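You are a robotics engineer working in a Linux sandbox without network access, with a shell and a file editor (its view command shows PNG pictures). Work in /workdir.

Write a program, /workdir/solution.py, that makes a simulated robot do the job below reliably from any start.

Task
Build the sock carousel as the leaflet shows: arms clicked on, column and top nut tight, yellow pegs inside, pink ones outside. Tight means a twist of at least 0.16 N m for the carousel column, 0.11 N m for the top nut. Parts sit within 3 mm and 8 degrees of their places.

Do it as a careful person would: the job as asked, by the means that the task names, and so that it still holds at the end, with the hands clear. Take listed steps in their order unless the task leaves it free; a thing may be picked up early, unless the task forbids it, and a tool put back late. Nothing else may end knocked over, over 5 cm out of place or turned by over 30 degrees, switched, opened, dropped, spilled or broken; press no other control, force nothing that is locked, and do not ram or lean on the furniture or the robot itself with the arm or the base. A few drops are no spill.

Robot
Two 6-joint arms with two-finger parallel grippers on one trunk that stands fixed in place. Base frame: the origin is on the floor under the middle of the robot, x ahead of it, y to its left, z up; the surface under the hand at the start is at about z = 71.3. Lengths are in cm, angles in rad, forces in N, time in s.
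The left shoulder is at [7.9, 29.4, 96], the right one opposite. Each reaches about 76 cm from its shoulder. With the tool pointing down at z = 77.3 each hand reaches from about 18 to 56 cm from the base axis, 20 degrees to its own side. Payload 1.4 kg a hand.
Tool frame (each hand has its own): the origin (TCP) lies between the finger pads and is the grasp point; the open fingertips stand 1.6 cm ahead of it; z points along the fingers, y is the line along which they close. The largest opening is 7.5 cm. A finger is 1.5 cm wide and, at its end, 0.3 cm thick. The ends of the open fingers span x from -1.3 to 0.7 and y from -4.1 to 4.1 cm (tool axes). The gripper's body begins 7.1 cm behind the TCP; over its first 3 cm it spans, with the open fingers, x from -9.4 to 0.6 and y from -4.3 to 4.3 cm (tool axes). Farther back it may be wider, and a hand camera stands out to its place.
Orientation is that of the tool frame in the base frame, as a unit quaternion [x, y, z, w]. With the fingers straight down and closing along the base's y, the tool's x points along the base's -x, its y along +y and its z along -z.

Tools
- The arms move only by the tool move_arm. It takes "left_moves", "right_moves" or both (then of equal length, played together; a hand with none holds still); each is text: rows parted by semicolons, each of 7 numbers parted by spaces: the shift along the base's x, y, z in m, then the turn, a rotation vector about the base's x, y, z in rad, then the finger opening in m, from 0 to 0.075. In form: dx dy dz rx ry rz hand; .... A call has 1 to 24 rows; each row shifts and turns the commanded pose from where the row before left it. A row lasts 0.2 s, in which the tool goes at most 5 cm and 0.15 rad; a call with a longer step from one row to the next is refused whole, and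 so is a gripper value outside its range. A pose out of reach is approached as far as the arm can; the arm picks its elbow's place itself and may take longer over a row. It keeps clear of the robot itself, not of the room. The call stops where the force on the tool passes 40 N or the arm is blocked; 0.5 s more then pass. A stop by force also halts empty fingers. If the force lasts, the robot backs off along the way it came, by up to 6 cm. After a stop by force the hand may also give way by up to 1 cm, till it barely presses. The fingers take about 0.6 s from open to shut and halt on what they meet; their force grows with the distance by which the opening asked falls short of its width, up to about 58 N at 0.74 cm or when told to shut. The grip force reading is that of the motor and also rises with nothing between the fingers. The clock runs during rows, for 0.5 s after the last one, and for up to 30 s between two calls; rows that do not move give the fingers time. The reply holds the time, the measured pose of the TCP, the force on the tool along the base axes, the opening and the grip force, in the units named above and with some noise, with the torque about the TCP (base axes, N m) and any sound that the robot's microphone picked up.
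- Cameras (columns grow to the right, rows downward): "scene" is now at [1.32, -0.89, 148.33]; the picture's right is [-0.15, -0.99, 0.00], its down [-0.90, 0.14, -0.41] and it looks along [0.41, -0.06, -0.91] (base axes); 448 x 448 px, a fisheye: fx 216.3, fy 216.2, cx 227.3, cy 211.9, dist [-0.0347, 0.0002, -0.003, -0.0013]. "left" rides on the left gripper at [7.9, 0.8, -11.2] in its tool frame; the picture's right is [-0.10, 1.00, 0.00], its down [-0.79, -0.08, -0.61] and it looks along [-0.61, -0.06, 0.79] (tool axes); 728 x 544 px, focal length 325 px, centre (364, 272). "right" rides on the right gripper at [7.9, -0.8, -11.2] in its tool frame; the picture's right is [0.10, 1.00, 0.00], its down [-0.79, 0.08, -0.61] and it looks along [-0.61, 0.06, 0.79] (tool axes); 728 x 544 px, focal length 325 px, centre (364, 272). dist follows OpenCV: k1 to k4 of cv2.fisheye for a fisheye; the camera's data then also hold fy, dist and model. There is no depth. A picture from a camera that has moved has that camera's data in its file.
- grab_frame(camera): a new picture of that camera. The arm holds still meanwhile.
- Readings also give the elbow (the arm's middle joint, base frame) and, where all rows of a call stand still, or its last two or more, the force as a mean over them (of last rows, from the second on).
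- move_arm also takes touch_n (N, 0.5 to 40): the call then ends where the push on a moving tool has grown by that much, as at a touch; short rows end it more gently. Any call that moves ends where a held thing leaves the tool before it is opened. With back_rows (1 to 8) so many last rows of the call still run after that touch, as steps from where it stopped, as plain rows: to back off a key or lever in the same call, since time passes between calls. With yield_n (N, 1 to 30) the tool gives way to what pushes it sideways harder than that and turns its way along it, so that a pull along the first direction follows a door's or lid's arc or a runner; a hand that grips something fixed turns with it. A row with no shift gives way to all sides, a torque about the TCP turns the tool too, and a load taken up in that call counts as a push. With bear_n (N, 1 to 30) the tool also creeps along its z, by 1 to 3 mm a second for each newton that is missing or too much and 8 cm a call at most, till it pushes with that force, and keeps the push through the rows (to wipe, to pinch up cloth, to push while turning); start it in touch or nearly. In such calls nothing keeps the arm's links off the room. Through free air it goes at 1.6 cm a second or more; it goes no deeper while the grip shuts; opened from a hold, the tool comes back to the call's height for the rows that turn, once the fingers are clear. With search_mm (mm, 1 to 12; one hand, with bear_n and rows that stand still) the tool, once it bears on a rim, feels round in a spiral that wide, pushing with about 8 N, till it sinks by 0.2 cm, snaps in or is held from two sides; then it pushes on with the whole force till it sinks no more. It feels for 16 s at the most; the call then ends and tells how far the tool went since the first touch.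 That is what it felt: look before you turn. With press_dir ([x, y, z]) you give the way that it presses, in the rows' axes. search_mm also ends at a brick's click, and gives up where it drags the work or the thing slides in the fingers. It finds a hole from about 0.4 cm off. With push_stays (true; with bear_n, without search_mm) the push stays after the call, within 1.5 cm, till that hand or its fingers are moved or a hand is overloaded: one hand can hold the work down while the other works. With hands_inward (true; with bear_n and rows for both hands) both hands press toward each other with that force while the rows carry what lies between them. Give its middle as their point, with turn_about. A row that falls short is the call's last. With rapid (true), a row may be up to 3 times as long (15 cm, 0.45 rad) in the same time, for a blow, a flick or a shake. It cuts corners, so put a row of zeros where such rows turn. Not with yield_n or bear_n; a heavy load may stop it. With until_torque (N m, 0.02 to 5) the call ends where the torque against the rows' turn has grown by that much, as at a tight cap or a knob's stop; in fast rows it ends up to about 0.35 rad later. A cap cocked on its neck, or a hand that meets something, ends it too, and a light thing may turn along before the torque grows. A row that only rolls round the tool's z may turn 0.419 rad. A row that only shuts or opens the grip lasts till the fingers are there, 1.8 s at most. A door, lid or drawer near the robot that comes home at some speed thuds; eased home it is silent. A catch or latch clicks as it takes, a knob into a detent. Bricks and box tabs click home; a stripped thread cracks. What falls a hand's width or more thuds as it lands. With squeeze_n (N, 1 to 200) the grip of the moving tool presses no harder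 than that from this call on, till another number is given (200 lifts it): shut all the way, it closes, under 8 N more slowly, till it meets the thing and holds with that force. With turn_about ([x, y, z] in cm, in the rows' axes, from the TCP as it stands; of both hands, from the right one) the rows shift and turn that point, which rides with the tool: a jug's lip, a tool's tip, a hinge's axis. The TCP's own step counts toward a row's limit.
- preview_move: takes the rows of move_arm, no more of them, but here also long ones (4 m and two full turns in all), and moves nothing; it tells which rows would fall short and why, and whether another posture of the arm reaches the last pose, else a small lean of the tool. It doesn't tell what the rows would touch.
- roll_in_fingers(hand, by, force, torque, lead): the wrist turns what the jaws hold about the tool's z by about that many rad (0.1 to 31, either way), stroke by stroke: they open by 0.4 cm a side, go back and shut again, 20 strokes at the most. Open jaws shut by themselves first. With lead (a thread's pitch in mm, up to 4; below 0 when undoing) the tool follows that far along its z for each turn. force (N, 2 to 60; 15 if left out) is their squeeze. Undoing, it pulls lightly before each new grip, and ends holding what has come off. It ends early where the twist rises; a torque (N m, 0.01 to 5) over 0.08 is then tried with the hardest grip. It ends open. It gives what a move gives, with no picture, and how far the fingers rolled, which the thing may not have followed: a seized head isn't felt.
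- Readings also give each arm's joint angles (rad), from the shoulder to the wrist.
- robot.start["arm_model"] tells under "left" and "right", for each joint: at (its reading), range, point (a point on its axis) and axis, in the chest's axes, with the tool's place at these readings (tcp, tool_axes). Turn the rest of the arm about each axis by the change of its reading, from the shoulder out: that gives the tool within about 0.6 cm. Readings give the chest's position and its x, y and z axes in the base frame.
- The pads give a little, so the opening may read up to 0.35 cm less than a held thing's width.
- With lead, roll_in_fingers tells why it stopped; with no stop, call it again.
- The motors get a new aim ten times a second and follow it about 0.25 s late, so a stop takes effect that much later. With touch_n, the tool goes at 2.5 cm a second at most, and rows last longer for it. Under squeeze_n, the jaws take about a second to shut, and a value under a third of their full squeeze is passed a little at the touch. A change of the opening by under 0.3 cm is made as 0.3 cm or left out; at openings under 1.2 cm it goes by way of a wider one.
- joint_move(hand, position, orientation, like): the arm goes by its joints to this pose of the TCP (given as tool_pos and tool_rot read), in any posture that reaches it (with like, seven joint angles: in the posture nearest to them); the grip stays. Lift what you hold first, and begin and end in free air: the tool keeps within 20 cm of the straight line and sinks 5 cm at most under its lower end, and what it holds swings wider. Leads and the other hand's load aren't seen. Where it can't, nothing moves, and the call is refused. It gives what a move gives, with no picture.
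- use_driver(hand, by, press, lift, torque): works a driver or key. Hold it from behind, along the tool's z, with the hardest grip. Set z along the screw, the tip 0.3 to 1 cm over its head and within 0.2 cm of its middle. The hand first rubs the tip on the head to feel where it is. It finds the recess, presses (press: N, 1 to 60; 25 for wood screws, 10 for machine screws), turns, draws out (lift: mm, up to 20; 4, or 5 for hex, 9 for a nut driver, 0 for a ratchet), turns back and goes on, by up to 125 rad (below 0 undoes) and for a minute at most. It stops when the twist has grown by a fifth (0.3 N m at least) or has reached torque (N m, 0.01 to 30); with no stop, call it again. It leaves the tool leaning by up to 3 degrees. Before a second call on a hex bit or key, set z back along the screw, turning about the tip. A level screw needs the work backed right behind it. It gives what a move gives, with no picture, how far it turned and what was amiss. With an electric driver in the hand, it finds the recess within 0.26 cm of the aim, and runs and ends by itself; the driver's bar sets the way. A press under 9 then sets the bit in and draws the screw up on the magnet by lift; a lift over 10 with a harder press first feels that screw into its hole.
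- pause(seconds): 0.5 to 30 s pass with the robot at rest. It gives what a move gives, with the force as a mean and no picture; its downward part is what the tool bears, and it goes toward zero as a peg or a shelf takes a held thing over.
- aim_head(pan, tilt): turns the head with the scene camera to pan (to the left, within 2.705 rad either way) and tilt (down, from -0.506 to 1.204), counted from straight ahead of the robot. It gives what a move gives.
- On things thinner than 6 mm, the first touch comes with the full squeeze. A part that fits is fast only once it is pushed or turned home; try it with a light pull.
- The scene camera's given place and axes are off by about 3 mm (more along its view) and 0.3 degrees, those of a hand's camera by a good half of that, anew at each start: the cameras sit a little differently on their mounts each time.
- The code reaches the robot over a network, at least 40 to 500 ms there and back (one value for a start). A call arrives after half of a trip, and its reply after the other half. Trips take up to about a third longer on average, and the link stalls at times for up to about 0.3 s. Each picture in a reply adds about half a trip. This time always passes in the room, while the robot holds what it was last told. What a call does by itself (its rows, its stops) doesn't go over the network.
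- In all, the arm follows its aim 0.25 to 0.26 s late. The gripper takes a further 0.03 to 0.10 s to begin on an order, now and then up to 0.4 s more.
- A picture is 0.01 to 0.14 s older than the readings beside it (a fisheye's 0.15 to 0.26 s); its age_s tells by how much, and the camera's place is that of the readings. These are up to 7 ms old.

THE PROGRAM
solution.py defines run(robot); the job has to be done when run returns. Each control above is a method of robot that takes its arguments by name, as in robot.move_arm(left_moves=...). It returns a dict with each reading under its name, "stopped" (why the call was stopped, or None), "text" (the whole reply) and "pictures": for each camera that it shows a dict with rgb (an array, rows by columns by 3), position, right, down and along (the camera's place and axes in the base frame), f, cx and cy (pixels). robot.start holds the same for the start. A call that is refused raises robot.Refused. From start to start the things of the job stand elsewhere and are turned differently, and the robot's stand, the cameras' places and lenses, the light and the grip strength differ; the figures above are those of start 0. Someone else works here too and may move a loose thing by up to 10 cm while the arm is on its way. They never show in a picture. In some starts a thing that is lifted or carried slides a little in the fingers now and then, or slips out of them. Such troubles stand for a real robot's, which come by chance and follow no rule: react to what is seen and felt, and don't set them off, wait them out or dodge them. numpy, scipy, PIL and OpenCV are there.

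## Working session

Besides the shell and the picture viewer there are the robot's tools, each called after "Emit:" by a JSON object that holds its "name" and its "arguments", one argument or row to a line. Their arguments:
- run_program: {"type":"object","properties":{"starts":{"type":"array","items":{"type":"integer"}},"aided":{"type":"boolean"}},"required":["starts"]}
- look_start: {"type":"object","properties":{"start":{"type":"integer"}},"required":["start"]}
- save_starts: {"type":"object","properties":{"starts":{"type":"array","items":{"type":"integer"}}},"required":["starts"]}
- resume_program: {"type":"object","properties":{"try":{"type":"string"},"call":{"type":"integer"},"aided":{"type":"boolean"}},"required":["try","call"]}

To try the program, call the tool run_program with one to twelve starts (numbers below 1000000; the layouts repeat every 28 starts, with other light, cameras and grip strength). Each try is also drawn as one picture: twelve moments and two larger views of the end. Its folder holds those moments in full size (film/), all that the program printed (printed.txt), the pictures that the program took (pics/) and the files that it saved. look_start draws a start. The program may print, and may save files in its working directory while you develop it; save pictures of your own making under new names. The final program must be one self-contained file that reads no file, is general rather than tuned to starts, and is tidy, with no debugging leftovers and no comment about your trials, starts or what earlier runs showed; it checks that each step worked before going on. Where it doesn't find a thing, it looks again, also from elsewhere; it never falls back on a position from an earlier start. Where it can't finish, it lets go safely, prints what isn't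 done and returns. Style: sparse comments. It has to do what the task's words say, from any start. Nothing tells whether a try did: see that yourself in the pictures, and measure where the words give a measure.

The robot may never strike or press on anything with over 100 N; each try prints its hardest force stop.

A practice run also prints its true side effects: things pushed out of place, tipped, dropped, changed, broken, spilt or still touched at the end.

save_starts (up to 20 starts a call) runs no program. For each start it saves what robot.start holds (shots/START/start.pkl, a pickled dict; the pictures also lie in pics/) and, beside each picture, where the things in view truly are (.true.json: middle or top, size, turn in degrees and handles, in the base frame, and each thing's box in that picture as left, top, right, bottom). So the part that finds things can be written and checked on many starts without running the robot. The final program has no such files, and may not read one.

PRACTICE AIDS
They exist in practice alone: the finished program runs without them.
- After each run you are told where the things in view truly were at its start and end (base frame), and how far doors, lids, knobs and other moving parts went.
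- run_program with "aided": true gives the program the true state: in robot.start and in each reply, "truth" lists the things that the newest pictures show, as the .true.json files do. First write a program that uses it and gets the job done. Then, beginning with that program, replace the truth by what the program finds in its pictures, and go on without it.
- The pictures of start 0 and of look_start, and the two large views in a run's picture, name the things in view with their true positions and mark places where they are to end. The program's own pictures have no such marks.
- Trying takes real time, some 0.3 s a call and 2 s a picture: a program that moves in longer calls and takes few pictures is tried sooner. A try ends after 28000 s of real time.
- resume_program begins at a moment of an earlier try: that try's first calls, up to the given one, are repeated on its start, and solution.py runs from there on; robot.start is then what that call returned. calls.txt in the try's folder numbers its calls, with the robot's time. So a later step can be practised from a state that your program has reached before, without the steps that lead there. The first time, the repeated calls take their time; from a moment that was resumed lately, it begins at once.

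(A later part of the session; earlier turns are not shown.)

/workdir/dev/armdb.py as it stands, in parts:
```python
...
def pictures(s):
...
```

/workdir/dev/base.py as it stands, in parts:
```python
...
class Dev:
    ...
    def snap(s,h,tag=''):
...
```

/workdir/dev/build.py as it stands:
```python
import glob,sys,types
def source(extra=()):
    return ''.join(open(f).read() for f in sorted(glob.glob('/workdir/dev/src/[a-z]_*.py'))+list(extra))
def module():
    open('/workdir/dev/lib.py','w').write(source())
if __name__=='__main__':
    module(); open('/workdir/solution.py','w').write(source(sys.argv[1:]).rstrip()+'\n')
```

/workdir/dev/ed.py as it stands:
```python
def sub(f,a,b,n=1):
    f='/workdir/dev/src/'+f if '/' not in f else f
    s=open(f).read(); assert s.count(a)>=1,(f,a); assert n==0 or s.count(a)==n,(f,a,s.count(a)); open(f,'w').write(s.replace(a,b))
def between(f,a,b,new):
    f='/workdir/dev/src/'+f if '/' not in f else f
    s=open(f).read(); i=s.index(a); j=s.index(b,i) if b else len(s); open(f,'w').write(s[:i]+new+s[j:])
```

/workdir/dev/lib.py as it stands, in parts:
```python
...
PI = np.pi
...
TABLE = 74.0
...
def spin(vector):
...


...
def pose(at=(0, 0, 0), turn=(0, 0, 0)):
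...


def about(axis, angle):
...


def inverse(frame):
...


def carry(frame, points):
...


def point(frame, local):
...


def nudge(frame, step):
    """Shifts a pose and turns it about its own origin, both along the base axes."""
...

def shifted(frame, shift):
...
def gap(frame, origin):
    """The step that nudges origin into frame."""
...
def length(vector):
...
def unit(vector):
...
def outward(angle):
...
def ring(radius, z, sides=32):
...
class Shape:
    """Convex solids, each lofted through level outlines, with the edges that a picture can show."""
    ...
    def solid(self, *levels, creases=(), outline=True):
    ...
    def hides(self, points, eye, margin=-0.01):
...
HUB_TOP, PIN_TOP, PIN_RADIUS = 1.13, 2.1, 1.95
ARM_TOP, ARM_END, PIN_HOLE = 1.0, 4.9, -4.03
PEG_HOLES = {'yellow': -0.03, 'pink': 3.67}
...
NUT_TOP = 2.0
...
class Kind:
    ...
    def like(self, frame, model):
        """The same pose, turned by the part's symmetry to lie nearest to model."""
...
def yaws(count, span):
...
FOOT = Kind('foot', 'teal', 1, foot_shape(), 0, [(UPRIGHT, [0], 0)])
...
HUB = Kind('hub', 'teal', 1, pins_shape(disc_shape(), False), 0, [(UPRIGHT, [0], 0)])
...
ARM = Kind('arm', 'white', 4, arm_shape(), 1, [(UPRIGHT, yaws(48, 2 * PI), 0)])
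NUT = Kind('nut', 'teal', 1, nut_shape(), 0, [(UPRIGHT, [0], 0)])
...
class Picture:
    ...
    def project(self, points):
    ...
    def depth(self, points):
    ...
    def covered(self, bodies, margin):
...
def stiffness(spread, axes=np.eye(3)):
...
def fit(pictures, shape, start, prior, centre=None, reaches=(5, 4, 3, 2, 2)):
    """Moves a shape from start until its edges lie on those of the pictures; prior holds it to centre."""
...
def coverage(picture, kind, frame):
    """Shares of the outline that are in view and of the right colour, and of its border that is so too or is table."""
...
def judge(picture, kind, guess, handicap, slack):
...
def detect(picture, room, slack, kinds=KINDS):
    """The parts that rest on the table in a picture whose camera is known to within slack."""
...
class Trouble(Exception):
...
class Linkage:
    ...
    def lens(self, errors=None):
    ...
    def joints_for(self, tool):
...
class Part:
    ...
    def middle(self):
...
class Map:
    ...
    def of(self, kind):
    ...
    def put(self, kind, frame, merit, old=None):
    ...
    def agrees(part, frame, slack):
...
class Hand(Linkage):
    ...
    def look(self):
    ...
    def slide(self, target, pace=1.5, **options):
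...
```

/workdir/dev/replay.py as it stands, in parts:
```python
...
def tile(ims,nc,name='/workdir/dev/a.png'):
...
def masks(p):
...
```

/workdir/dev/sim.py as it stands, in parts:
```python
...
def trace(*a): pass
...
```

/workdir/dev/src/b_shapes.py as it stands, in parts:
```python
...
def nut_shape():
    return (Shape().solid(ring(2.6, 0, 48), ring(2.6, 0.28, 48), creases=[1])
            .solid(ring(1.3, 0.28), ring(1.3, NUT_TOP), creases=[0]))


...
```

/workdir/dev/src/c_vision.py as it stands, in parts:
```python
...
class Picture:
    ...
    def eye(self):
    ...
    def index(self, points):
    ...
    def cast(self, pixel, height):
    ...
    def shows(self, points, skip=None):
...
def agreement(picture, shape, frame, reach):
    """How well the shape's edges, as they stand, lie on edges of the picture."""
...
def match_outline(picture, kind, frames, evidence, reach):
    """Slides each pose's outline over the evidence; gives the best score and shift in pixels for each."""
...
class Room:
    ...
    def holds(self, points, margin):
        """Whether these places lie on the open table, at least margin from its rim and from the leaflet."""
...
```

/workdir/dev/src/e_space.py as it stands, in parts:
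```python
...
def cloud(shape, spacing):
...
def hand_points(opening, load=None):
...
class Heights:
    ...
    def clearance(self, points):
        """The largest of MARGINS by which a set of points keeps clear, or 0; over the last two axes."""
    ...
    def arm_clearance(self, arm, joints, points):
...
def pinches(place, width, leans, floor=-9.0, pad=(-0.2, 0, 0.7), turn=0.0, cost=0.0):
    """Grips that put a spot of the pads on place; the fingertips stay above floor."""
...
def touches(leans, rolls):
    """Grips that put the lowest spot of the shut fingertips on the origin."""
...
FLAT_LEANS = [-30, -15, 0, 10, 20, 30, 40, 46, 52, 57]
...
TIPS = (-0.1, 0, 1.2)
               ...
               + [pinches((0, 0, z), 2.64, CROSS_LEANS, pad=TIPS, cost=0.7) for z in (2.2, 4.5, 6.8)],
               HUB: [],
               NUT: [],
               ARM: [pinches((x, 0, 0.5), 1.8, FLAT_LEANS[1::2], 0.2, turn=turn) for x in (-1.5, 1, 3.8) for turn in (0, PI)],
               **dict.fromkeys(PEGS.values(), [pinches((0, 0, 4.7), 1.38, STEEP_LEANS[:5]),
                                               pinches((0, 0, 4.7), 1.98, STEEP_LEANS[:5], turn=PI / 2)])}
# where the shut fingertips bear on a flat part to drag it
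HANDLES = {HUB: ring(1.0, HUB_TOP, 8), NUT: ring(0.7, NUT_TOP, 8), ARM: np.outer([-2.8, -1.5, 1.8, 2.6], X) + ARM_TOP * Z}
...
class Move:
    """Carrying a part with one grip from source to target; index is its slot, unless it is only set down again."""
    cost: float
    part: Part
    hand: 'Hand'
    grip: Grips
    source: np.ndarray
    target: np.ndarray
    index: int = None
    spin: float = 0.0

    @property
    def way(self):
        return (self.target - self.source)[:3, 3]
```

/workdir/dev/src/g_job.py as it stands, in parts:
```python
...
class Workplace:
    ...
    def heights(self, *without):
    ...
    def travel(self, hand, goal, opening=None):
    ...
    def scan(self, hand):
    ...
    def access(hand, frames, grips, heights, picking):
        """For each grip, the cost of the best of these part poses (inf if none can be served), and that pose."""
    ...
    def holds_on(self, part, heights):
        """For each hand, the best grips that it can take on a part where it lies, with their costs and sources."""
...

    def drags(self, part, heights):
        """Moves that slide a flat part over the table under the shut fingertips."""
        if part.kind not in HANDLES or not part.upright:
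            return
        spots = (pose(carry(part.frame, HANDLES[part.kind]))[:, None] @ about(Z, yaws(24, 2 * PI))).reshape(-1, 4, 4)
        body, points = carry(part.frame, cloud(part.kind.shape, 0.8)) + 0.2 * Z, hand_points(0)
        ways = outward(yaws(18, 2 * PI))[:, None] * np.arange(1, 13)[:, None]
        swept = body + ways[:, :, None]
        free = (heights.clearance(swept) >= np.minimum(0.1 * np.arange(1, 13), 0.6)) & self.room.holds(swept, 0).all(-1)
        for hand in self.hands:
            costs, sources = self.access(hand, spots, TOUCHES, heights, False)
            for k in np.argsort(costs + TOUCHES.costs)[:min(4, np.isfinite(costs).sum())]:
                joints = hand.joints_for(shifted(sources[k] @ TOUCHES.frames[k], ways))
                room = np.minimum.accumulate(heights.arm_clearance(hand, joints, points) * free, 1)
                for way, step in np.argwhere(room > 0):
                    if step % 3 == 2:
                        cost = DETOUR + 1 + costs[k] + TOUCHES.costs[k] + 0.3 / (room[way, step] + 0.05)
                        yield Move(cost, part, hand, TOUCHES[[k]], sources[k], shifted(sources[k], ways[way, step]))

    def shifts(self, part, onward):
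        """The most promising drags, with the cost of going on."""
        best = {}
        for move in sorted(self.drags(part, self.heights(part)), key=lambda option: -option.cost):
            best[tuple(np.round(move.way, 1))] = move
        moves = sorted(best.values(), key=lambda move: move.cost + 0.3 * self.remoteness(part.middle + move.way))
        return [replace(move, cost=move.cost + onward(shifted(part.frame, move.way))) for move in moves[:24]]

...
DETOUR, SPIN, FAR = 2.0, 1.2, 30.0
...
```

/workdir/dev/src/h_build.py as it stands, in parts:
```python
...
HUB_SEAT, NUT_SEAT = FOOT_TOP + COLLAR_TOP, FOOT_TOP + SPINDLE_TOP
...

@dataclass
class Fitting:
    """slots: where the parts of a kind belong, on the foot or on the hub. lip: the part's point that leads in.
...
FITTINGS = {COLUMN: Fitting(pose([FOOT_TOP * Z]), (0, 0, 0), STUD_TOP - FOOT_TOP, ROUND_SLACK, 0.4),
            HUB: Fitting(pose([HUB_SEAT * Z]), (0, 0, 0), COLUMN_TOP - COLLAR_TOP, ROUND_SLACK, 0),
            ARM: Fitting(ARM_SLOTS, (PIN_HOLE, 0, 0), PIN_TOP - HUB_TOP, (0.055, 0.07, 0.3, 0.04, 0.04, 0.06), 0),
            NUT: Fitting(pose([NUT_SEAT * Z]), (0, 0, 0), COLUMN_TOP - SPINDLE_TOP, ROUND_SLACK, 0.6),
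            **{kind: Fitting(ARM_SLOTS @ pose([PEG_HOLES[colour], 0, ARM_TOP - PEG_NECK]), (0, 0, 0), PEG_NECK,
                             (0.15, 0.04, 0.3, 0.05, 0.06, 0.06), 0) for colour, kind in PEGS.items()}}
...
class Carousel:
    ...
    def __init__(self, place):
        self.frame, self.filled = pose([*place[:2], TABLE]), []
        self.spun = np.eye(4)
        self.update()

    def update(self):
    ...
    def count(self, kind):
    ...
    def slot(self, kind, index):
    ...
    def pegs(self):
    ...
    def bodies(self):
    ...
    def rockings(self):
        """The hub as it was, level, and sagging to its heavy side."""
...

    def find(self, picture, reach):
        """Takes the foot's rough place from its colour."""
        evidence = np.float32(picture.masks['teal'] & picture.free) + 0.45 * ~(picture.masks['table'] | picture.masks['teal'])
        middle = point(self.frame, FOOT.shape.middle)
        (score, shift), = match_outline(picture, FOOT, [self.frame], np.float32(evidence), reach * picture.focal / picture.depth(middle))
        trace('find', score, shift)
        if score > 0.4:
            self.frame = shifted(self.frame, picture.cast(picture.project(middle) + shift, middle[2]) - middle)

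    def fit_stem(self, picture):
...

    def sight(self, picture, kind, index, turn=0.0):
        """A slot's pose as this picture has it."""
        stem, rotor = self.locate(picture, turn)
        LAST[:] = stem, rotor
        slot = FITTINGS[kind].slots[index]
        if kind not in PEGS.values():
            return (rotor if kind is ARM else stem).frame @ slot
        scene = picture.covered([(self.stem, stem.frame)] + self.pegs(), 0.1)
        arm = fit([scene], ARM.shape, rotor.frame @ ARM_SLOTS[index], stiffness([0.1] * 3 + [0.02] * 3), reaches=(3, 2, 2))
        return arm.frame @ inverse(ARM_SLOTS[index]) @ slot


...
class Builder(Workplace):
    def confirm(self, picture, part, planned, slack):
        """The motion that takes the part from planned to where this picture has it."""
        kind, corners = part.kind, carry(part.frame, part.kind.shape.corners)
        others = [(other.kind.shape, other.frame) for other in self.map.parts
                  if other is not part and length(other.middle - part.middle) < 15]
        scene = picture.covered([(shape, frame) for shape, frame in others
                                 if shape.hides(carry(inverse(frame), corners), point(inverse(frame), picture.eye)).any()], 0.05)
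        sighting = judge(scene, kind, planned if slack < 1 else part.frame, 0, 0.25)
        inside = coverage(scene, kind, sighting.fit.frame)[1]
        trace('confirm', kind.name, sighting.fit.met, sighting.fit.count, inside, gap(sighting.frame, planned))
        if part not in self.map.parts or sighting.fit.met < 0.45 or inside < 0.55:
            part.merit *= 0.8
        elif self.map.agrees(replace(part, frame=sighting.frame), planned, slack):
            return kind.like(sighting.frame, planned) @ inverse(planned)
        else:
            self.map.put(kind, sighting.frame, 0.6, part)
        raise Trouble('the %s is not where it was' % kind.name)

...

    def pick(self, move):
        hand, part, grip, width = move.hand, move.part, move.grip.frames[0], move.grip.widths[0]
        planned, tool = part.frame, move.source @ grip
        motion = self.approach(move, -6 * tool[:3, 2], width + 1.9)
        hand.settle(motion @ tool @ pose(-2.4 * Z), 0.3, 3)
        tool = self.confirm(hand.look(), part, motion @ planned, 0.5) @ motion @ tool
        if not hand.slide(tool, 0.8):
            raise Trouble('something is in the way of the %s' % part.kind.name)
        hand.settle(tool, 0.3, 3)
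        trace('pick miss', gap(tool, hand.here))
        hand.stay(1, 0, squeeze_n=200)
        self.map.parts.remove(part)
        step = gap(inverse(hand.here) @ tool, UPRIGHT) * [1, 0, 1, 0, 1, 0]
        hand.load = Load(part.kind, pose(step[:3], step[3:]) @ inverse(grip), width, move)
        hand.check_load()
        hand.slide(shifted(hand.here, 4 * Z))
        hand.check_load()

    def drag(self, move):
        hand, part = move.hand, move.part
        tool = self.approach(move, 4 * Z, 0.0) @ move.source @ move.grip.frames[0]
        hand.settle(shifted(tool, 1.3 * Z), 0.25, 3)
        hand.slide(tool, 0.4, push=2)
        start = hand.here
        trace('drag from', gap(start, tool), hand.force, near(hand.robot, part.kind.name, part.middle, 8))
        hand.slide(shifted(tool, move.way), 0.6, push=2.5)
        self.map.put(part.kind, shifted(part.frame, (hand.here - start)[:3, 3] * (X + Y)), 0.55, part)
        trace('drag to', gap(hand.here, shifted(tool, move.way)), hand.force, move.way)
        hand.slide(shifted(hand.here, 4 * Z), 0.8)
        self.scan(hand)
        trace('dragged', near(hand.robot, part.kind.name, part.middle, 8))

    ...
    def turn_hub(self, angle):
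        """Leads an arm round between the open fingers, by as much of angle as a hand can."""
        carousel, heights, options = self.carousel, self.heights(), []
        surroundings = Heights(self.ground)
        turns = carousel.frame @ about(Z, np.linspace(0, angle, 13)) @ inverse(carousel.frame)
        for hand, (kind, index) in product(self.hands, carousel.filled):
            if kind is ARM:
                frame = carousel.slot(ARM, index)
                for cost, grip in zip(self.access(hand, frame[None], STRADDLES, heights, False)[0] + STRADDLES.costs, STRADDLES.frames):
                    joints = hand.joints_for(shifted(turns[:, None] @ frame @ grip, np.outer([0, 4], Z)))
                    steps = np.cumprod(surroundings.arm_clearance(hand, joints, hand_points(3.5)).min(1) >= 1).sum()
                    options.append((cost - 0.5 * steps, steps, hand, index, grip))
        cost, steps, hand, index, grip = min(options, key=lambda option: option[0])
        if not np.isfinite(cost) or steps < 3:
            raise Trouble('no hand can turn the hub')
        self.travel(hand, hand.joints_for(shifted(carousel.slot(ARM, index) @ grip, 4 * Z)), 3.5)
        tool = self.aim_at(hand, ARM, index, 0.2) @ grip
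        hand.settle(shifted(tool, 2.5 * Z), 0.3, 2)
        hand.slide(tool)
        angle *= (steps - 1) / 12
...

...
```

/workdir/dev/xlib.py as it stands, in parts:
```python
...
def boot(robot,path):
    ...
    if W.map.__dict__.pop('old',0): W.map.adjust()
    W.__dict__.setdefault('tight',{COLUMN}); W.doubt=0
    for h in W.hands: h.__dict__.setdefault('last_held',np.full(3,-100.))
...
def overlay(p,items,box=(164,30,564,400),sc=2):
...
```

View /workdir/dev/a.png

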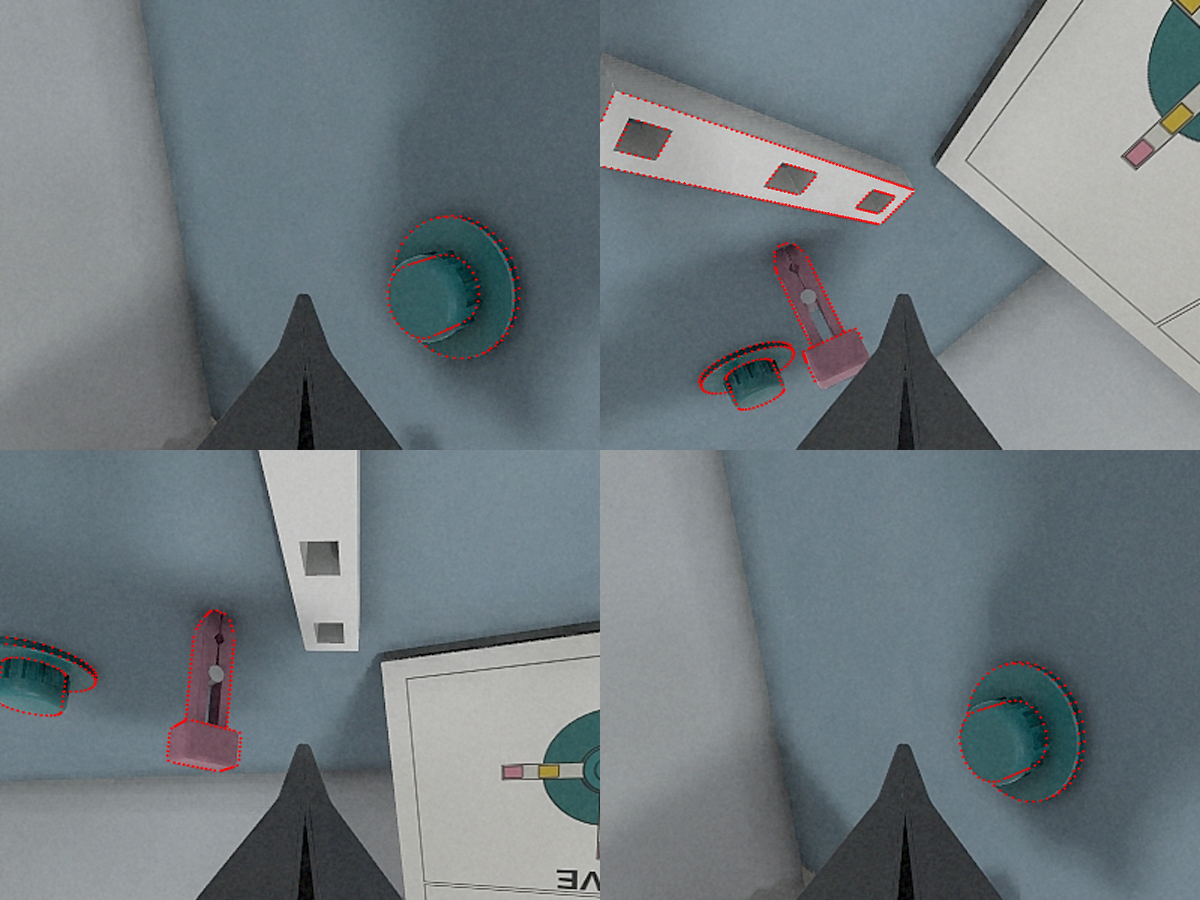

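```bash
cd /workdir; cat > /tmp/e.py <<'EOF'
import sys; sys.path.insert(0,'/workdir/dev')
from ed import *
between('h_build.py','    def confirm(self','    def pick(self','''    def confirm(self, picture, part, guess, planned, slack):
        """The motion that takes the part from planned to where this picture has it, near guess."""
        kind, corners = part.kind, carry(part.frame, part.kind.shape.corners)
        others = [(other.kind.shape, guess @ inverse(kind.like(part.frame, guess)) @ other.frame)
                  for other in self.map.parts if other is not part and length(other.middle - part.middle) < 15
                  and other.kind.shape.hides(carry(inverse(other.frame), corners), point(inverse(other.frame), picture.eye)).any()]
        scene = picture.covered(others, 0.05)
        sighting = judge(scene, kind, guess, 0, 0.2)
        inside = coverage(scene, kind, sighting.fit.frame)[1]
        frame = shifted(sighting.frame, point(sighting.fit.frame - sighting.frame, kind.shape.middle))
        trace('confirm', kind.name, sighting.fit.met, sighting.fit.count, inside, gap(frame, planned), gap(frame, sighting.frame)[:3])
        if part not in self.map.parts or sighting.fit.met < 0.45 or inside < 0.55:
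            part.merit *= 0.8
        elif self.map.agrees(replace(part, frame=frame), planned, slack):
            return kind.like(frame, planned) @ inverse(planned)
        else:
            self.map.put(kind, shifted(sighting.frame, (part.rest - sighting.frame)[2, 3] * Z), 0.6, part)
        raise Trouble('the %s is not where it was' % kind.name)

    def approach(self, move, way, opening):
        """Comes to within way of a grip and looks at the part again; gives the motion that mends the plan."""
        hand, part, planned = move.hand, move.part, move.part.frame
        self.travel(hand, hand.joints_for(shifted(move.source @ move.grip.frames[0], way)), opening)
        picture = self.scan(hand)
        picture.camera, guess = hand.here @ hand.lens(), part.frame
        for seen, relative, _ in picture.view.notes:
            if seen is part:
                guess = shifted(guess, point(picture.camera @ relative - guess, part.kind.shape.middle))
        return self.confirm(picture, part, guess, planned, 1.3)

''')
sub('h_build.py',"tool = self.confirm(hand.look(), part, motion @ planned, 0.5) @ motion @ tool","tool = self.confirm(hand.look(), part, motion @ planned, motion @ planned, 0.5) @ motion @ tool")
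sub('e_space.py','''               HUB: [],
               NUT: [],
               ARM: [pinches((x, 0, 0.5), 1.8, FLAT_LEANS[1::2], 0.2, turn=turn) for x in (-1.5, 1, 3.8) for turn in (0, PI)],''',
'''               HUB: [pinches((-0.9, 0, 0.7), 5.65, FLAT_LEANS[-4:], 0.2, TIPS, cost=0.7)],
               NUT: [pinches((-0.3, 0, 1.5), 2.75, FLAT_LEANS[-6:] + [62], 0.5, TIPS, cost=0.7)],
               ARM: [pinches((x, 0, 0.5), 1.8, FLAT_LEANS[1::2], 0.2, turn=turn) for x in (-1.5, 1, 3.8) for turn in (0, PI)]
               + [pinches((4.3 * side, 0, 0.6), 1.8, FLAT_LEANS[-4:], 0.2, TIPS, PI * (side > 0), 0.7) for side in (-1, 1)],''')
between('e_space.py','# where the shut fingertips','STRADDLES','''# where the shut fingertips hook into or behind a flat part to drag it
HANDLES = {HUB: np.array([HUB_TOP * Z]), NUT: ring(2.0, NUT_TOP - 0.4, 12),
           ARM: np.outer(list(PEG_HOLES.values()), X) + ARM_TOP * Z}
TOUCHES = touches([0], [0]) + touches([15, 30, 40, 46, 52], [0, -60, 60])
''')
between('g_job.py','''                room = np.minimum.accumulate''','''                for way, step''','''                room = np.minimum.accumulate(heights.arm_clearance(hand, joints, points) * free, 1)
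                if part.kind is NUT:
                    room[ways[:, 0] @ unit(part.middle - sources[k][:3, 3]) < 0.85] = 0
''')
EOF
python3 /tmp/e.py; cat > /tmp/x.py <<'EOF'
def test(W,variants):
    hand=W.hands[1]
    for kind,at,lean,roll,local,way in variants:
        part=min(W.map.of(kind),key=lambda p:length(p.middle[:2]-at)); at=part.middle; out=unit((at-hand.shoulder[:3,3])*(X+Y))
        T=touches([lean],[roll]); spots=pose(point(part.frame,local)+out*2.0*(kind is NUT))@about(Z,yaws(24,2*PI))
        c,src=W.access(hand,spots,T,W.heights(part),False)
        if not np.isfinite(c[0]): print('no',lean,roll); continue
        move=Move(0,part,hand,T,src[0],shifted(src[0],spin(way*Z)@-out*2.5))
        print('>>',kind.name,lean,roll,np.degrees(hand.joints_for(src[0]@T.frames[0])).round())
        try: W.drag(move)
        except Trouble as t: print(t); continue
def tips(W,kind,at):
    part=min(W.map.of(kind),key=lambda p:length(p.middle[:2]-at))
    for hand,grips,costs,sources in W.holds_on(part,W.heights(part)): print(hand.name,grips.leans,grips.widths,costs)
EOF
dev/go 38.16 41 "tips(W,NUT,(74,-8)); test(W,[(NUT,(74,-8),46,-90,(0,0,1.6),0),(NUT,(74,-8),52,-60,(0,0,1.6),0),(NUT,(74,-8),46,-60,(0,0,1.6),0),(HUB,(66,-17),52,0,(0,0,1.13),0.3),(HUB,(66,-17),52,60,(0,0,1.13),0.3),(ARM,(60,1),52,-60,(-0.03,0,1),0),(ARM,(60,1),52,0,(-0.03,0,1),1.0),(NUT,(74,-8),46,0,(0,0,1.6),0)])"
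```

```text
runs/038_start16
```

Emit:
{"name": "resume_program", "arguments": {
  "try": "038_start16",
  "call": 41,
  "aided": true
}}

```text
start 16: the program ran to its end; ended at 149 s after 29 calls; force stops 0; side effects: none; picture: runs/045_start16/film.png
truly, at the start (base frame, cm): weighted carousel foot middle [34.1, 19.3, 75.8], turned -40.0 degrees; carousel hub middle [66.0, -17.7, 75.1], turned 162.0 degrees; carousel arm middle [29.0, -6.2, 74.5], turned 125.0 degrees; carousel arm middle [43.3, -3.0, 74.5], turned 165.0 degrees; carousel arm middle [60.2, 0.8, 74.5], turned 26.0 degrees; carousel arm middle [44.0, 5.2, 74.5], turned -51.0 degrees; yellow sock peg middle [59.9, -13.6, 76.6], turned 132.0 degrees; yellow sock peg middle [39.7, -8.8, 76.6], turned -60.0 degrees; yellow sock peg middle [49.9, 10.7, 76.6], turned -27.0 degrees; yellow sock peg middle [53.5, 13.4, 76.6], turned -44.0 degrees; pink sock peg middle [35.6, -3.6, 76.6], turned 68.0 degrees; pink sock peg middle [35.0, 3.2, 76.6], turned 143.0 degrees; pink sock peg middle [66.0, -1.0, 76.6], turned 70.0 degrees; pink sock peg middle [44.2, 14.8, 76.6], turned -118.0 degrees; carousel column middle [23.0, 6.6, 75.6], turned 139.0 degrees; top nut middle [73.9, -7.9, 75.0], turned -27.0 degrees
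truly, at the end (base frame, cm): weighted carousel foot middle [34.1, 19.3, 75.8], turned -40.0 degrees; carousel hub middle [61.1, -19.3, 75.1], turned 163.0 degrees; carousel arm middle [29.0, -6.2, 74.5], turned 125.0 degrees; carousel arm middle [43.3, -3.0, 74.5], turned 165.0 degrees; carousel arm middle [58.3, -1.9, 74.5], turned 14.0 degrees; carousel arm middle [44.0, 5.2, 74.5], turned -51.0 degrees; yellow sock peg middle [59.9, -13.6, 76.6], turned 132.0 degrees; yellow sock peg middle [53.5, 13.4, 76.6], turned -44.0 degrees; pink sock peg middle [66.0, -1.0, 76.6], turned 70.0 degrees; carousel column middle [23.0, 6.6, 75.6], turned 139.0 degrees; top nut middle [73.9, -7.9, 75.0], turned -27.0 degrees; peg block middle [50.2, -12.8, 75.2], turned -42.0 degrees; winch leaflet middle [21.8, 67.1, 88.7], turned -45.0 degrees; thumb nut middle [18.7, 44.9, 74.7], turned 135.0 degrees; spacer sleeve middle [23.3, 49.5, 76.3], turned -45.0 degrees; winch plate middle [10.3, 55.5, 77.9], turned -45.0 degrees
no 46 -90
no 52 -60
no 46 -60
>> hub 52 0 [  5.  66.  64.   9. -30. -24.]
[43] confirm hub 0.80 88.00 0.99 [-0.06  0.21 -0.01  0.    0.   -0.15] [ 0.02  0.02 -0.01]
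[46] drag from [-0.18  0.08 -0.21  0.    0.01  0.  ] [-7.  -1.2  3.8] [([65.7, -17.7, 75.1], 162.0, 0, 74.0)]
[47] drag to [ 0.32  0.22 -0.27  0.   -0.01  0.01] [7.2 0.4 0.3] [-2.19 -1.21  0.  ]
[49] dragged [([63.6, -18.6, 75.1], 162.0, 0, 74.0)]
>> hub 52 60 [ -0.  69.  62.  11. -33.  31.]
[51] confirm hub 0.80 86.00 0.98 [-0.83  0.21  0.06  0.    0.   -0.  ] [-0.03 -0.01  0.02]
[53] drag from [-0.15 -0.01 -0.26  0.    0.01 -0.  ] [-0.3 -1.5  4.6] [([63.5, -18.6, 75.1], 162.0, 0, 74.0)]
[54] drag to [ 0.1   0.19 -0.29  0.01 -0.01  0.  ] [ 6.1 -0.5  0.7] [-2.2  -1.18  0.  ]
[56] dragged [([61.1, -19.3, 75.1], 163.0, 0, 74.0)]
>> arm 52 -60 [ 37.  66.  71.  -3.  18. -43.]
[58] confirm arm 0.99 154.00 0.70 [ 0.22 -0.11 -0.08  0.   -0.   -0.  ] [ 0.08  0.08 -0.08]
[60] drag from [-0.18 -0.26 -0.34 -0.01  0.01 -0.  ] [-5.6 -3.8  4.2] [([60.2, 0.6, 74.5], 26.0, 0, 74.0)]
[61] drag to [ 0.24  0.11 -0.33  0.01 -0.01 -0.  ] [4.7 3.3 1. ] [-2.17 -1.23  0.  ]
[63] dragged [([58.6, -0.3, 74.5], 26.0, 0, 74.0)]
>> arm 52 0 [32. 60. 80. -6. 14. 14.]
[65] confirm arm 0.99 137.00 0.95 [ 0.17 -0.12  0.01  0.   -0.    0.  ] [-0.02 -0.01  0.01]
[67] drag from [-0.13 -0.06 -0.33 -0.    0.01 -0.  ] [1.7 1.1 2.8] [([58.6, -0.3, 74.5], 26.0, 0, 74.0)]
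[68] drag to [-0.07  0.74 -0.35  0.02 -0.01  0.01] [6.1 3.8 0.4] [-0.15 -2.5   0.  ]
[70] dragged [([58.3, -1.9, 74.5], 14.0, 0, 74.0)]
no 46 0
```

```bash
cd /workdir; cat > /tmp/x.py <<'EOF'
def test(W,variants):
    hand=W.hands[1]; at=np.array([74,-8,75])
    for kind,lean,roll,beyond,way,dist in variants:
        part=min(W.map.of(kind),key=lambda p:length(p.middle-at)); at=part.middle; out=unit((at-hand.shoulder[:3,3])*(X+Y))
        T=touches([lean],[roll]); spots=pose(point(part.frame,[0,0,2 if beyond<1.4 else 1.6])+out*beyond)@about(Z,yaws(24,2*PI))
        c,src=W.access(hand,spots,T,W.heights(part),False)
        if not np.isfinite(c[0]): print('no',lean,roll); continue
        move=Move(0,part,hand,T,src[0],shifted(src[0],spin(way*Z)@-out*dist))
        print('>>',kind.name,lean,roll,beyond,np.degrees(hand.joints_for(src[0]@T.frames[0])).round())
        try: W.drag(move)
        except Trouble as t: print(t); continue
EOF
dev/go 38.16 41 "test(W,[(NUT,52,-90,0,-0.5,3),(NUT,52,-90,0.5,-0.5,3),(NUT,52,-60,0,-0.5,3),(NUT,52,0,0,-0.5,3),(NUT,52,-90,2,-0.3,3),(NUT,52,-60,2,-0.3,3),(NUT,52,0,0,-0.5,3)])"
```

```text
runs/038_start16
```

Emit:
{"name": "resume_program", "arguments": {
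  "try": "038_start16",
  "call": 41,
  "aided": true
}}

```text
start 16: the program ran to its end; ended at 171 s after 45 calls; force stops 0; side effects: none; picture: runs/046_start16/film.png
truly, at the start (base frame, cm): weighted carousel foot middle [34.1, 19.3, 75.8], turned -40.0 degrees; carousel hub middle [66.0, -17.7, 75.1], turned 162.0 degrees; carousel arm middle [29.0, -6.2, 74.5], turned 125.0 degrees; carousel arm middle [43.3, -3.0, 74.5], turned 165.0 degrees; carousel arm middle [60.2, 0.8, 74.5], turned 26.0 degrees; carousel arm middle [44.0, 5.2, 74.5], turned -51.0 degrees; yellow sock peg middle [59.9, -13.6, 76.6], turned 132.0 degrees; yellow sock peg middle [39.7, -8.8, 76.6], turned -60.0 degrees; yellow sock peg middle [49.9, 10.7, 76.6], turned -27.0 degrees; yellow sock peg middle [53.5, 13.4, 76.6], turned -44.0 degrees; pink sock peg middle [35.6, -3.6, 76.6], turned 68.0 degrees; pink sock peg middle [35.0, 3.2, 76.6], turned 143.0 degrees; pink sock peg middle [66.0, -1.0, 76.6], turned 70.0 degrees; pink sock peg middle [44.2, 14.8, 76.6], turned -118.0 degrees; carousel column middle [23.0, 6.6, 75.6], turned 139.0 degrees; top nut middle [73.9, -7.9, 75.0], turned -27.0 degrees
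truly, at the end (base frame, cm): weighted carousel foot middle [34.1, 19.3, 75.8], turned -40.0 degrees; carousel hub middle [66.0, -17.7, 75.1], turned 162.0 degrees; carousel arm middle [29.0, -6.2, 74.5], turned 125.0 degrees; carousel arm middle [43.3, -3.0, 74.5], turned 165.0 degrees; carousel arm middle [60.2, 0.8, 74.5], turned 26.0 degrees; carousel arm middle [44.0, 5.2, 74.5], turned -51.0 degrees; yellow sock peg middle [58.5, -16.2, 74.6], turned 153.0 degrees; yellow sock peg middle [49.9, 10.7, 76.6], turned -27.0 degrees; yellow sock peg middle [53.5, 13.4, 76.6], turned -44.0 degrees; pink sock peg middle [66.0, -1.0, 76.6], turned 70.0 degrees; pink sock peg middle [44.2, 14.8, 76.6], turned -118.0 degrees; carousel column middle [23.0, 6.6, 75.6], turned 139.0 degrees; top nut middle [64.6, -8.1, 75.0], turned -27.0 degrees; peg block middle [50.6, -12.0, 75.2], turned -44.0 degrees; winch leaflet middle [21.8, 67.1, 88.7], turned -45.0 degrees; thumb nut middle [18.7, 44.9, 74.7], turned 135.0 degrees
>> nut 52 -90 0 [ 19.  84.  35.  13.  -8. -94.]
[43] confirm nut 0.75 108.00 1.00 [-0.9   0.59  0.02 -0.    0.    0.02] [-0.   -0.01  0.01]
[47] drag from [-0.09  0.03 -0.24 -0.    0.01 -0.  ] [-5.6 -2.   4.2] [([74.1, -7.9, 75.0], -27.0, 0, 74.0)]
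[48] drag to [-0.89 -0.57 -2.31 -0.02  0.05 -0.01] [ 8.2  2.  -2.3] [-2.95  0.55  0.  ]
[50] dragged [([73.1, -7.7, 75.0], -28.0, 0, 74.0)]
>> nut 52 -90 0.5 [ 20.  82.  39.  11.  -7. -93.]
[52] confirm nut 0.66 108.00 0.99 [-0.54  0.28  0.06 -0.   -0.   -0.03] [-0.   -0.01  0.01]
[55] drag from [-0.04 -0.06 -0.23 -0.    0.   -0.  ] [-8.1 -2.6  4.6] [([73.2, -7.7, 75.0], -28.0, 0, 74.0)]
[56] drag to [ 0.   -0.22 -0.42 -0.01  0.   -0.01] [ 7.5  1.2 -0.5] [-2.95  0.53  0.  ]
[58] dragged [([71.5, -7.6, 75.0], -28.0, 0, 74.0)]
>> nut 52 -60 0 [ 20.  78.  44.  11.  -7. -63.]
[60] confirm nut 0.30 108.00 0.86 [-0.12  0.14  0.04  0.   -0.    0.  ] [-0.02 -0.04  0.04]
the nut is not where it was
no 52 0
>> nut 52 -90 2 [ 20.  83.  37.  11.  -7. -93.]
[62] confirm nut 0.76 108.00 0.99 [-0.8   0.34  0.15 -0.    0.   -0.  ] [-0.   -0.03  0.03]
[66] drag from [-0.05 -0.14 -0.1  -0.    0.   -0.  ] [-7.7 -2.5  3.6] [([71.7, -7.5, 75.0], -28.0, 0, 74.0)]
[67] drag to [ 0.01 -0.39 -0.27 -0.    0.   -0.01] [ 6.7  2.2 -1. ] [-3.   -0.09  0.  ]
[69] dragged [([68.2, -7.7, 75.0], -27.0, 0, 74.0)]
>> nut 52 -60 2 [ 21.  74.  53.   5.  -6. -62.]
[71] confirm nut 0.72 110.00 0.99 [-0.12 -0.07 -0.11  0.   -0.   -0.  ] [ 0.05  0.12 -0.11]
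[74] drag from [-0.11 -0.03 -0.13 -0.    0.    0.  ] [-5.3 -3.   4.4] [([68.1, -7.7, 75.0], -27.0, 0, 74.0)]
[75] drag to [ 0.1  -0.24 -0.12 -0.   -0.   -0.  ] [ 5.9  2.7 -0.7] [-3.   -0.14  0.  ]
[77] dragged [([65.0, -8.1, 75.0], -26.0, 0, 74.0)]
>> nut 52 0 0 [ 13.  73.  47.  23. -35. -31.]
[79] confirm nut 0.61 110.00 0.96 [-0.57 -0.17  0.22 -0.    0.    0.18] [-0.05 -0.1   0.05]
[83] drag from [ 0.02 -0.16 -0.13 -0.    0.   -0.  ] [ 0.2 -0.6  3.3] [([65.0, -8.1, 75.0], -26.0, 0, 74.0)]
[84] drag to [-0.92 -0.56 -1.87 -0.03  0.05 -0.01] [ 6.9  0.3 -1.5] [-2.97  0.43  0.  ]
[86] dragged [([64.6, -8.1, 75.0], -27.0, 0, 74.0)]
```

```bash
cd /workdir; cat > /tmp/t.py <<'EOF'
import sys; sys.path.insert(0,'/workdir/dev')
from replay import *
st=glob.glob('/workdir/runs/038_start16/state_41.pkl')[0]
P=[]
for run,call in (('46',43),('46',60),('46',71),('46',79),('46',86),('46',77),('44',79),('44',71)):
    W,h,p=at(run,st,call)
    S=[s for s in detect(p,W.room,0.25) if s.kind is NUT]
    if S: P.append((p,S[0].fit.frame))
sys.path.insert(0,'/workdir/dev'); import armdb
for s in (0,3,5,9,13,21):
    for W,n,p in armdb.pictures(s):
        for g in detect(p,W.room,0.25,[NUT,HUB,FOOT]):
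            if g.kind is NUT and p.depth(g.frame[:3,3])<27 and g.seen>0.9: P.append((p,g.fit.frame))
print(len(P))
def ev(sh):
    R=[fit([p],sh,f,stiffness([1,1,.28,.025,.025,.3])) for p,f in P]; return np.mean([r.met for r in R]).round(3),np.mean([r.met for r in R[:8]]).round(3),np.mean([r.frame[2,3]-74 for r in R]).round(2),R
def mk(R,t,r0,r1,z1,r2,cr,fc): return (Shape().solid(ring(R,0,48),ring(R,t,48),creases=fc).solid(ring(r0,t),ring(r1,z1),ring(r2,2.0),creases=cr))
x=[2.6,0.28,1.3,1.3,1.8,1.29,[0],[1]]; best=ev(mk(*x))[0]; print(best)
for it in range(3):
    for i,d in enumerate([0.03,0.05,0.05,0.05,0.08,0.06]):
        for sg in (1,-1):
            while True:
                y=list(x); y[i]=round(y[i]+sg*d,2)
                if y[4]>1.97 or y[5]>y[3]: break
                e=ev(mk(*y))[0]
                if e>best+0.002: x,best=y,e
                else: break
    for cr in ([],[0],[0,1],[1]):
        for fc in ([],[1]):
            y=x[:6]+[cr,fc]; e=ev(mk(*y))[0]
            if e>best: x,best=y,e
    print(x,ev(mk(*x))[:3])
sh=mk(*x); R=ev(sh)[3]; ims=[]
for (p,f),r in list(zip(P,R))[:12]:
    c=p.project(point(r.frame,Z)).astype(int).clip([75,75],p.size-75); ims.append(overlay(p,[(sh,r.frame,(0,0,255))],(c[0]-75,c[1]-75,c[0]+75,c[1]+75),2))
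tile(ims,4)
EOF
python3 /tmp/t.py
```

```text
10
0.692
[2.66, 0.28, 1.35, 1.3, 1.8, 1.29, [0], [1]] (np.float64(0.732), np.float64(0.705), np.float64(-0.17))
[2.69, 0.28, 1.35, 1.5, 1.8, 1.29, [0], [1]] (np.float64(0.805), np.float64(0.796), np.float64(-0.23))
[2.69, 0.28, 1.4, 1.5, 1.8, 1.29, [0], [1]] (np.float64(0.812), np.float64(0.799), np.float64(-0.24))
```

View /workdir/dev/a.png

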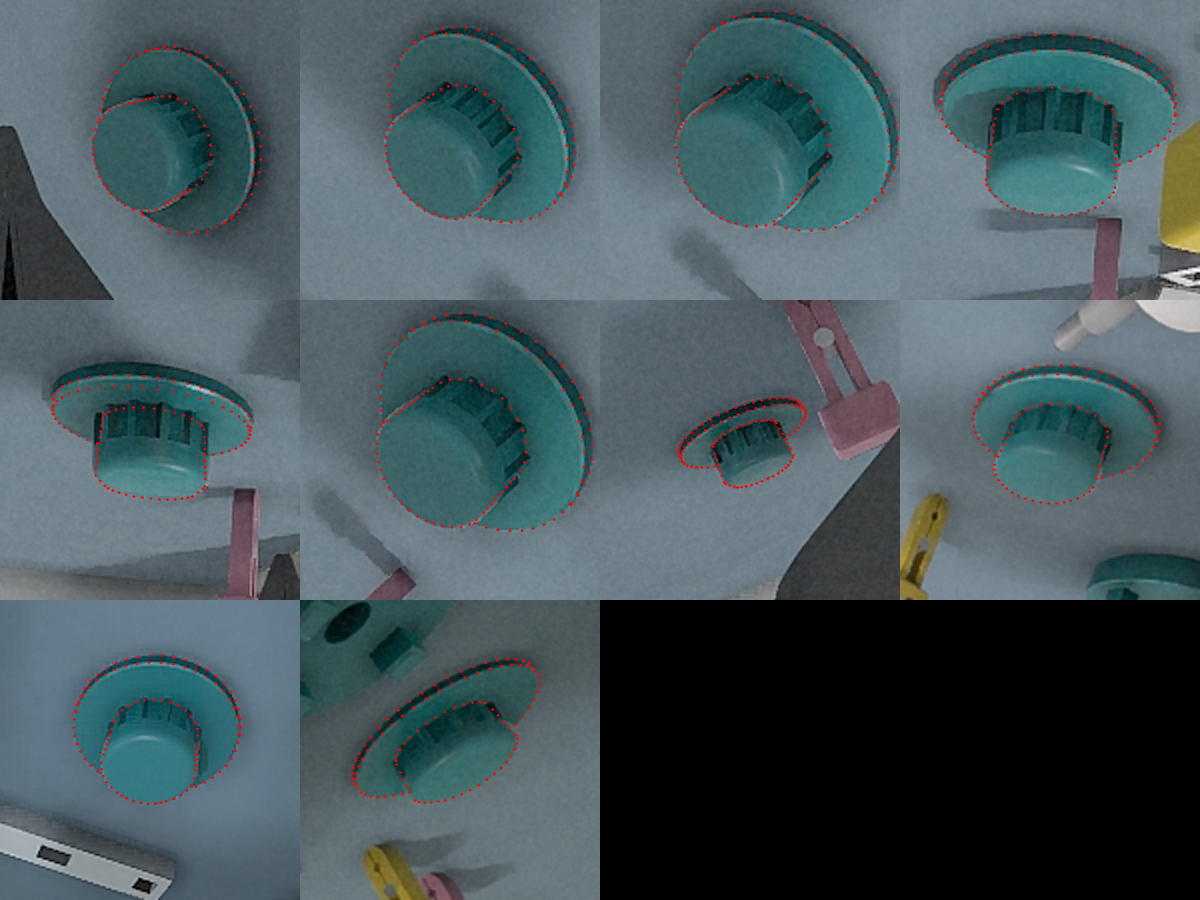

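```bash
cd /workdir; cat > /tmp/e.py <<'EOF'
import sys; sys.path.insert(0,'/workdir/dev')
from ed import *
sub('b_shapes.py',".solid(ring(1.3, 0.28), ring(1.3, NUT_TOP), creases=[0]))",".solid(ring(1.37, 0.28), ring(1.43, NUT_TOP - 0.22), ring(1.24, NUT_TOP), creases=[0]))")
sub('c_vision.py','''@dataclass
class Sighting:''','''def snap(picture, kind, frame, reach):
    """Slides a pose sideways by up to reach, until its outline covers the part's colour."""
    colour, table = (picture.masks[name] & picture.free for name in (kind.colour, 'table'))
    middle = point(frame, kind.shape.middle)
    if picture.depth(carry(frame, kind.shape.corners)).min() < 2:
        return frame
    (score, shift), = match_outline(picture, kind, [frame], np.float32(colour + 0.45 * ~(colour | table)),
                                    reach * picture.focal / picture.depth(middle))
    return shifted(frame, picture.cast(picture.project(middle) + shift, middle[2]) - middle) if score > 0.4 else frame


@dataclass
class Sighting:''')
between('e_space.py','# where the shut fingertips','STRADDLES','''TOUCHES = touches([0], [0]) + touches([15, 30, 40, 46, 52], [0, -60, 60])
LONG_TOUCHES = TOUCHES + touches([46, 52, 57], [-90, 90])
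# where and how the shut fingertips drag a flat part, and the share of their way that it follows
HANDLES = {HUB: [(np.array([HUB_TOP * Z]), TOUCHES, 1)],
           NUT: [(ring(2.0, NUT_TOP - 0.4, 12), LONG_TOUCHES, 1), (ring(0.4, NUT_TOP, 6), LONG_TOUCHES, 0.4)],
           ARM: [(np.outer(list(PEG_HOLES.values()), X) + ARM_TOP * Z, TOUCHES, 1)]}
''')
sub('e_space.py','''    spin: float = 0.0

    @property
    def way(self):
        return (self.target - self.source)[:3, 3]
''','''    spin: float = 0.0
    share: float = 1.0

    @property
    def way(self):
        return self.share * (self.target - self.source)[:3, 3]
''')
between('g_job.py','    def drags(self','    def shifts(self','''    def drags(self, part, heights):
        """Moves that slide a flat part over the table with the shut fingertips."""
        if part.kind not in HANDLES or not part.upright:
            return
        body, points = carry(part.frame, cloud(part.kind.shape, 0.8)) + 0.2 * Z, hand_points(0)
        ways = outward(yaws(18, 2 * PI))[:, None] * np.arange(1, 13)[:, None]
        swept = body + ways[:, :, None]
        free = (heights.clearance(swept) >= np.minimum(0.1 * np.arange(1, 13), 0.6)) & self.room.holds(swept, 0).all(-1)
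        for hand, (spots, grips, share) in product(self.hands, HANDLES[part.kind]):
            for spot in carry(part.frame, spots):
                inward = (part.middle - spot) * (X + Y)
                caught = (part.kind is not NUT) | (ways[:, :1] @ unit(inward) > 0.9 - 0.4 * (share < 1))
                if length((spot - hand.shoulder[:3, 3])[:2]) > 76 or not (free & caught)[:, 2].any():
                    continue
                costs, sources = self.access(hand, pose(spot) @ about(Z, yaws(24, 2 * PI)), grips, heights, False)
                for k in np.argsort(costs + grips.costs)[:min(2, np.isfinite(costs).sum())]:
                    rows = np.flatnonzero((free & caught)[:, 2])
                    joints = hand.joints_for(shifted(sources[k] @ grips.frames[k], ways[rows] - 0.4 * Z))
                    room = np.minimum.accumulate(heights.arm_clearance(hand, joints, points) * free[rows], 1)
                    for row, step in np.argwhere(room > 0):
                        if step == 2 or step % 3 == 2 and share == 1 and (part.kind is not NUT or step == 5):
                            cost = DETOUR + 2 - share + costs[k] + grips.costs[k] + 0.3 / (room[row, step] + 0.05)
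                            target = shifted(sources[k], ways[rows[row], step])
                            yield Move(cost, part, hand, grips[[k]], sources[k], target, share=share)

''')
sub('h_build.py',"""        hand.slide(shifted(tool, move.way), 0.6, push=2.5)
        self.map.put(part.kind, shifted(part.frame, (hand.here - start)[:3, 3] * (X + Y)), 0.55, part)
        trace('drag to', gap(hand.here, shifted(tool, move.way)), hand.force, move.way)
""","""        hand.slide(shifted(tool, move.way / move.share), 0.6, push=2.5)
        self.map.put(part.kind, shifted(part.frame, move.share * (hand.here - start)[:3, 3] * (X + Y)), 0.55, part)
        trace('drag to', gap(hand.here, tool), hand.force, move.way)
""")
sub('h_build.py',"""        sighting = judge(scene, kind, guess, 0, 0.2)
""","""        sighting = judge(scene, kind, guess, 0, 0.2)
        if sighting.fit.met < 0.65:
            sighting = max(sighting, judge(scene, kind, snap(scene, kind, guess, 1.5), 0, 0.2), key=lambda one: one.fit.met)
""")
between('h_build.py','    def find(self','    def sight(self','''    def fit_stem(self, picture, frame):
        prior = stiffness([0.4, 0.4, 0.12, 0.006, 0.006, 0.01])
        others = [(shape, frame @ inverse(self.frame) @ place) for shape, place in self.bodies()[1:]]
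        return fit([picture.covered(others, 0.15)], self.stem, frame, prior, reaches=(8, 6, 4, 3, 2, 2))

    def locate(self, picture, turn=0.0):
        """Finds the foot and the hub, which may have spun by turn; gives both fits."""
        stem = self.fit_stem(picture, self.frame)
        if stem.met < 0.5:
            stem = max(stem, self.fit_stem(picture, snap(picture, FOOT, self.frame, 3)), key=lambda result: result.met)
        if stem.met < 0.35:
            self.lost = True
            raise Trouble('the carousel is not where it was')
        self.frame = pose([*stem.frame[:2, 3], TABLE])
        if not self.count(HUB):
            return stem, None
        seat, scene = stem.frame @ pose(HUB_SEAT * Z), picture.covered([(self.stem, stem.frame)], -0.02)
        turns = np.arange(-int(turn / 0.025), int(turn / 0.025) + 1) * 0.025
        trials = [(agreement(scene, self.rotor, seat @ about(Z, angle) @ rocking, 3) - 0.05 * min(abs(angle), 0.5),
                   seat @ about(Z, angle) @ rocking) for rocking in self.rockings()[:3 if turn else 1] for angle in turns]
        scene = scene.covered([(shape, seat @ self.spun @ inverse(self.hub) @ frame) for shape, frame in self.pegs()]
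                              * (turn < 0.3), 0.1)
        prior = stiffness([0.1, 0.1, 0.1, *[0.03 if self.count(ARM) else 0.003] * 2, 0.04 if turn else 0.012])
        rotor = max((fit([scene], self.rotor, frame, prior, nudge(frame, np.r_[seat[:3, 3] - frame[:3, 3], 0, 0, 0]),
                         (4, 3, 2, 2)) for _, frame in sorted(trials, key=lambda trial: -trial[0])[:4]),
                    key=lambda result: result.met)
        self.spun = inverse(seat) @ rotor.frame
        return stem, rotor

    def inspect(self, picture, stem, kind, index):
        """How far above its seat a fitted part stands: inf if it is missing, nan if this picture cannot tell."""
        frames = {entry: stem.frame @ inverse(self.frame) @ self.slot(*entry) for entry in self.filled}
        seat, lip = frames.pop((kind, index)), FITTINGS[kind].lip
        scene = picture.covered([(FOOT.shape, stem.frame)] + [(entry[0].shape, frame) for entry, frame in frames.items()], -0.02)
        trials = shifted(seat, np.outer(np.arange(0, FITTINGS[kind].entry, 0.15), Z))
        start = max(trials, key=lambda frame: agreement(scene, kind.shape, frame, 3))
        result = fit([scene], kind.shape, start, stiffness([0.06, 0.06, 0.2, 0.02, 0.02, 0.02]), reaches=(4, 3, 2, 2))
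        points = carry(result.frame, 0.8 * cloud(kind.shape, 0.4) + 0.2 * kind.shape.middle)
        shown = scene.shows(points)
        colour = picture.masks[kind.colour][picture.index(points[shown])].sum() / (shown.sum() + 1)
        height = point(result.frame - seat, lip)[2]
        trace('inspect', kind.name, index, height, 'met', result.met, result.count, 'colour', colour, shown.mean())
        if shown.mean() < 0.2 or result.count < 20:
            return np.nan
        return height if result.met > 0.4 and colour > 0.3 else np.inf if colour < 0.3 else np.nan

''')
sub('h_build.py','''        self.spun = np.eye(4)
        self.update()
''','''        self.spun, self.lost = np.eye(4), False
        self.update()
''')
EOF
python3 /tmp/e.py; sed -i "s/W.__dict__.setdefault('tight',{COLUMN}); W.doubt=0/W.__dict__.setdefault('tight',{COLUMN}); W.doubt=0\n    if W.carousel: W.carousel.__dict__.setdefault('lost',False)/" dev/xlib.py
dev/simall "[0,4,6,7,10,11,16,17,19,20,24,25,26]" 900 > /tmp/o.txt; grep -o '^[0-9]* [0-9]*s\|>[^ ]*\[[^]]*\]\|BAD.*\|Error.*' /tmp/o.txt | tr '\n' ' '; ls runs/0{23,28,32,33}_start1/ | grep state | tr '\n' ' '
```

```text
0 15s BAD [('hub', 'no hand can take hol', [(array([74.6,  6.7]), 72)])] 6 16s 10 19s >al30:6.7[d43 roll29 way3@30 yaw-22] 16 18s >nr52:5.5[d71 roll91 way6@-118 yaw-45] 19 17s BAD [('nut', 'no hand can take hol', [(array([73.6, -2.3]), 73)])] 24 15s >nl52:7.0[d67 roll36 way3@-106 yaw123] 26 25s >ar30:49.5[d62 roll-58 way6@-173 yaw-80] >ar30:6.5[d56 roll-29 way6@-132 yaw-79] >nr57:5.8[d71 roll82 way6@-142 yaw-8] 4 16s >ar46:8.7[d70 roll-77 way3@-142 yaw-28] 7 22s >nr52:5.4[d69 roll50 way6@-118 yaw147] 11 17s >hr52:8.6[d70 roll75 way3@118 yaw-62] 17 19s >ar40:6.5[d16 roll-73 way6@-29 yaw64] 20 16s >ar52:9.9[d72 roll-74 way9@-163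 yaw-89] 25 17s >nl46:7.9[d67 roll-6 way3@2 yaw38] state_260.pkl state_401.pkl state_424.pkl state_449.pkl state_530.pkl state_599.pkl state_627.pkl state_686.pkl 
```

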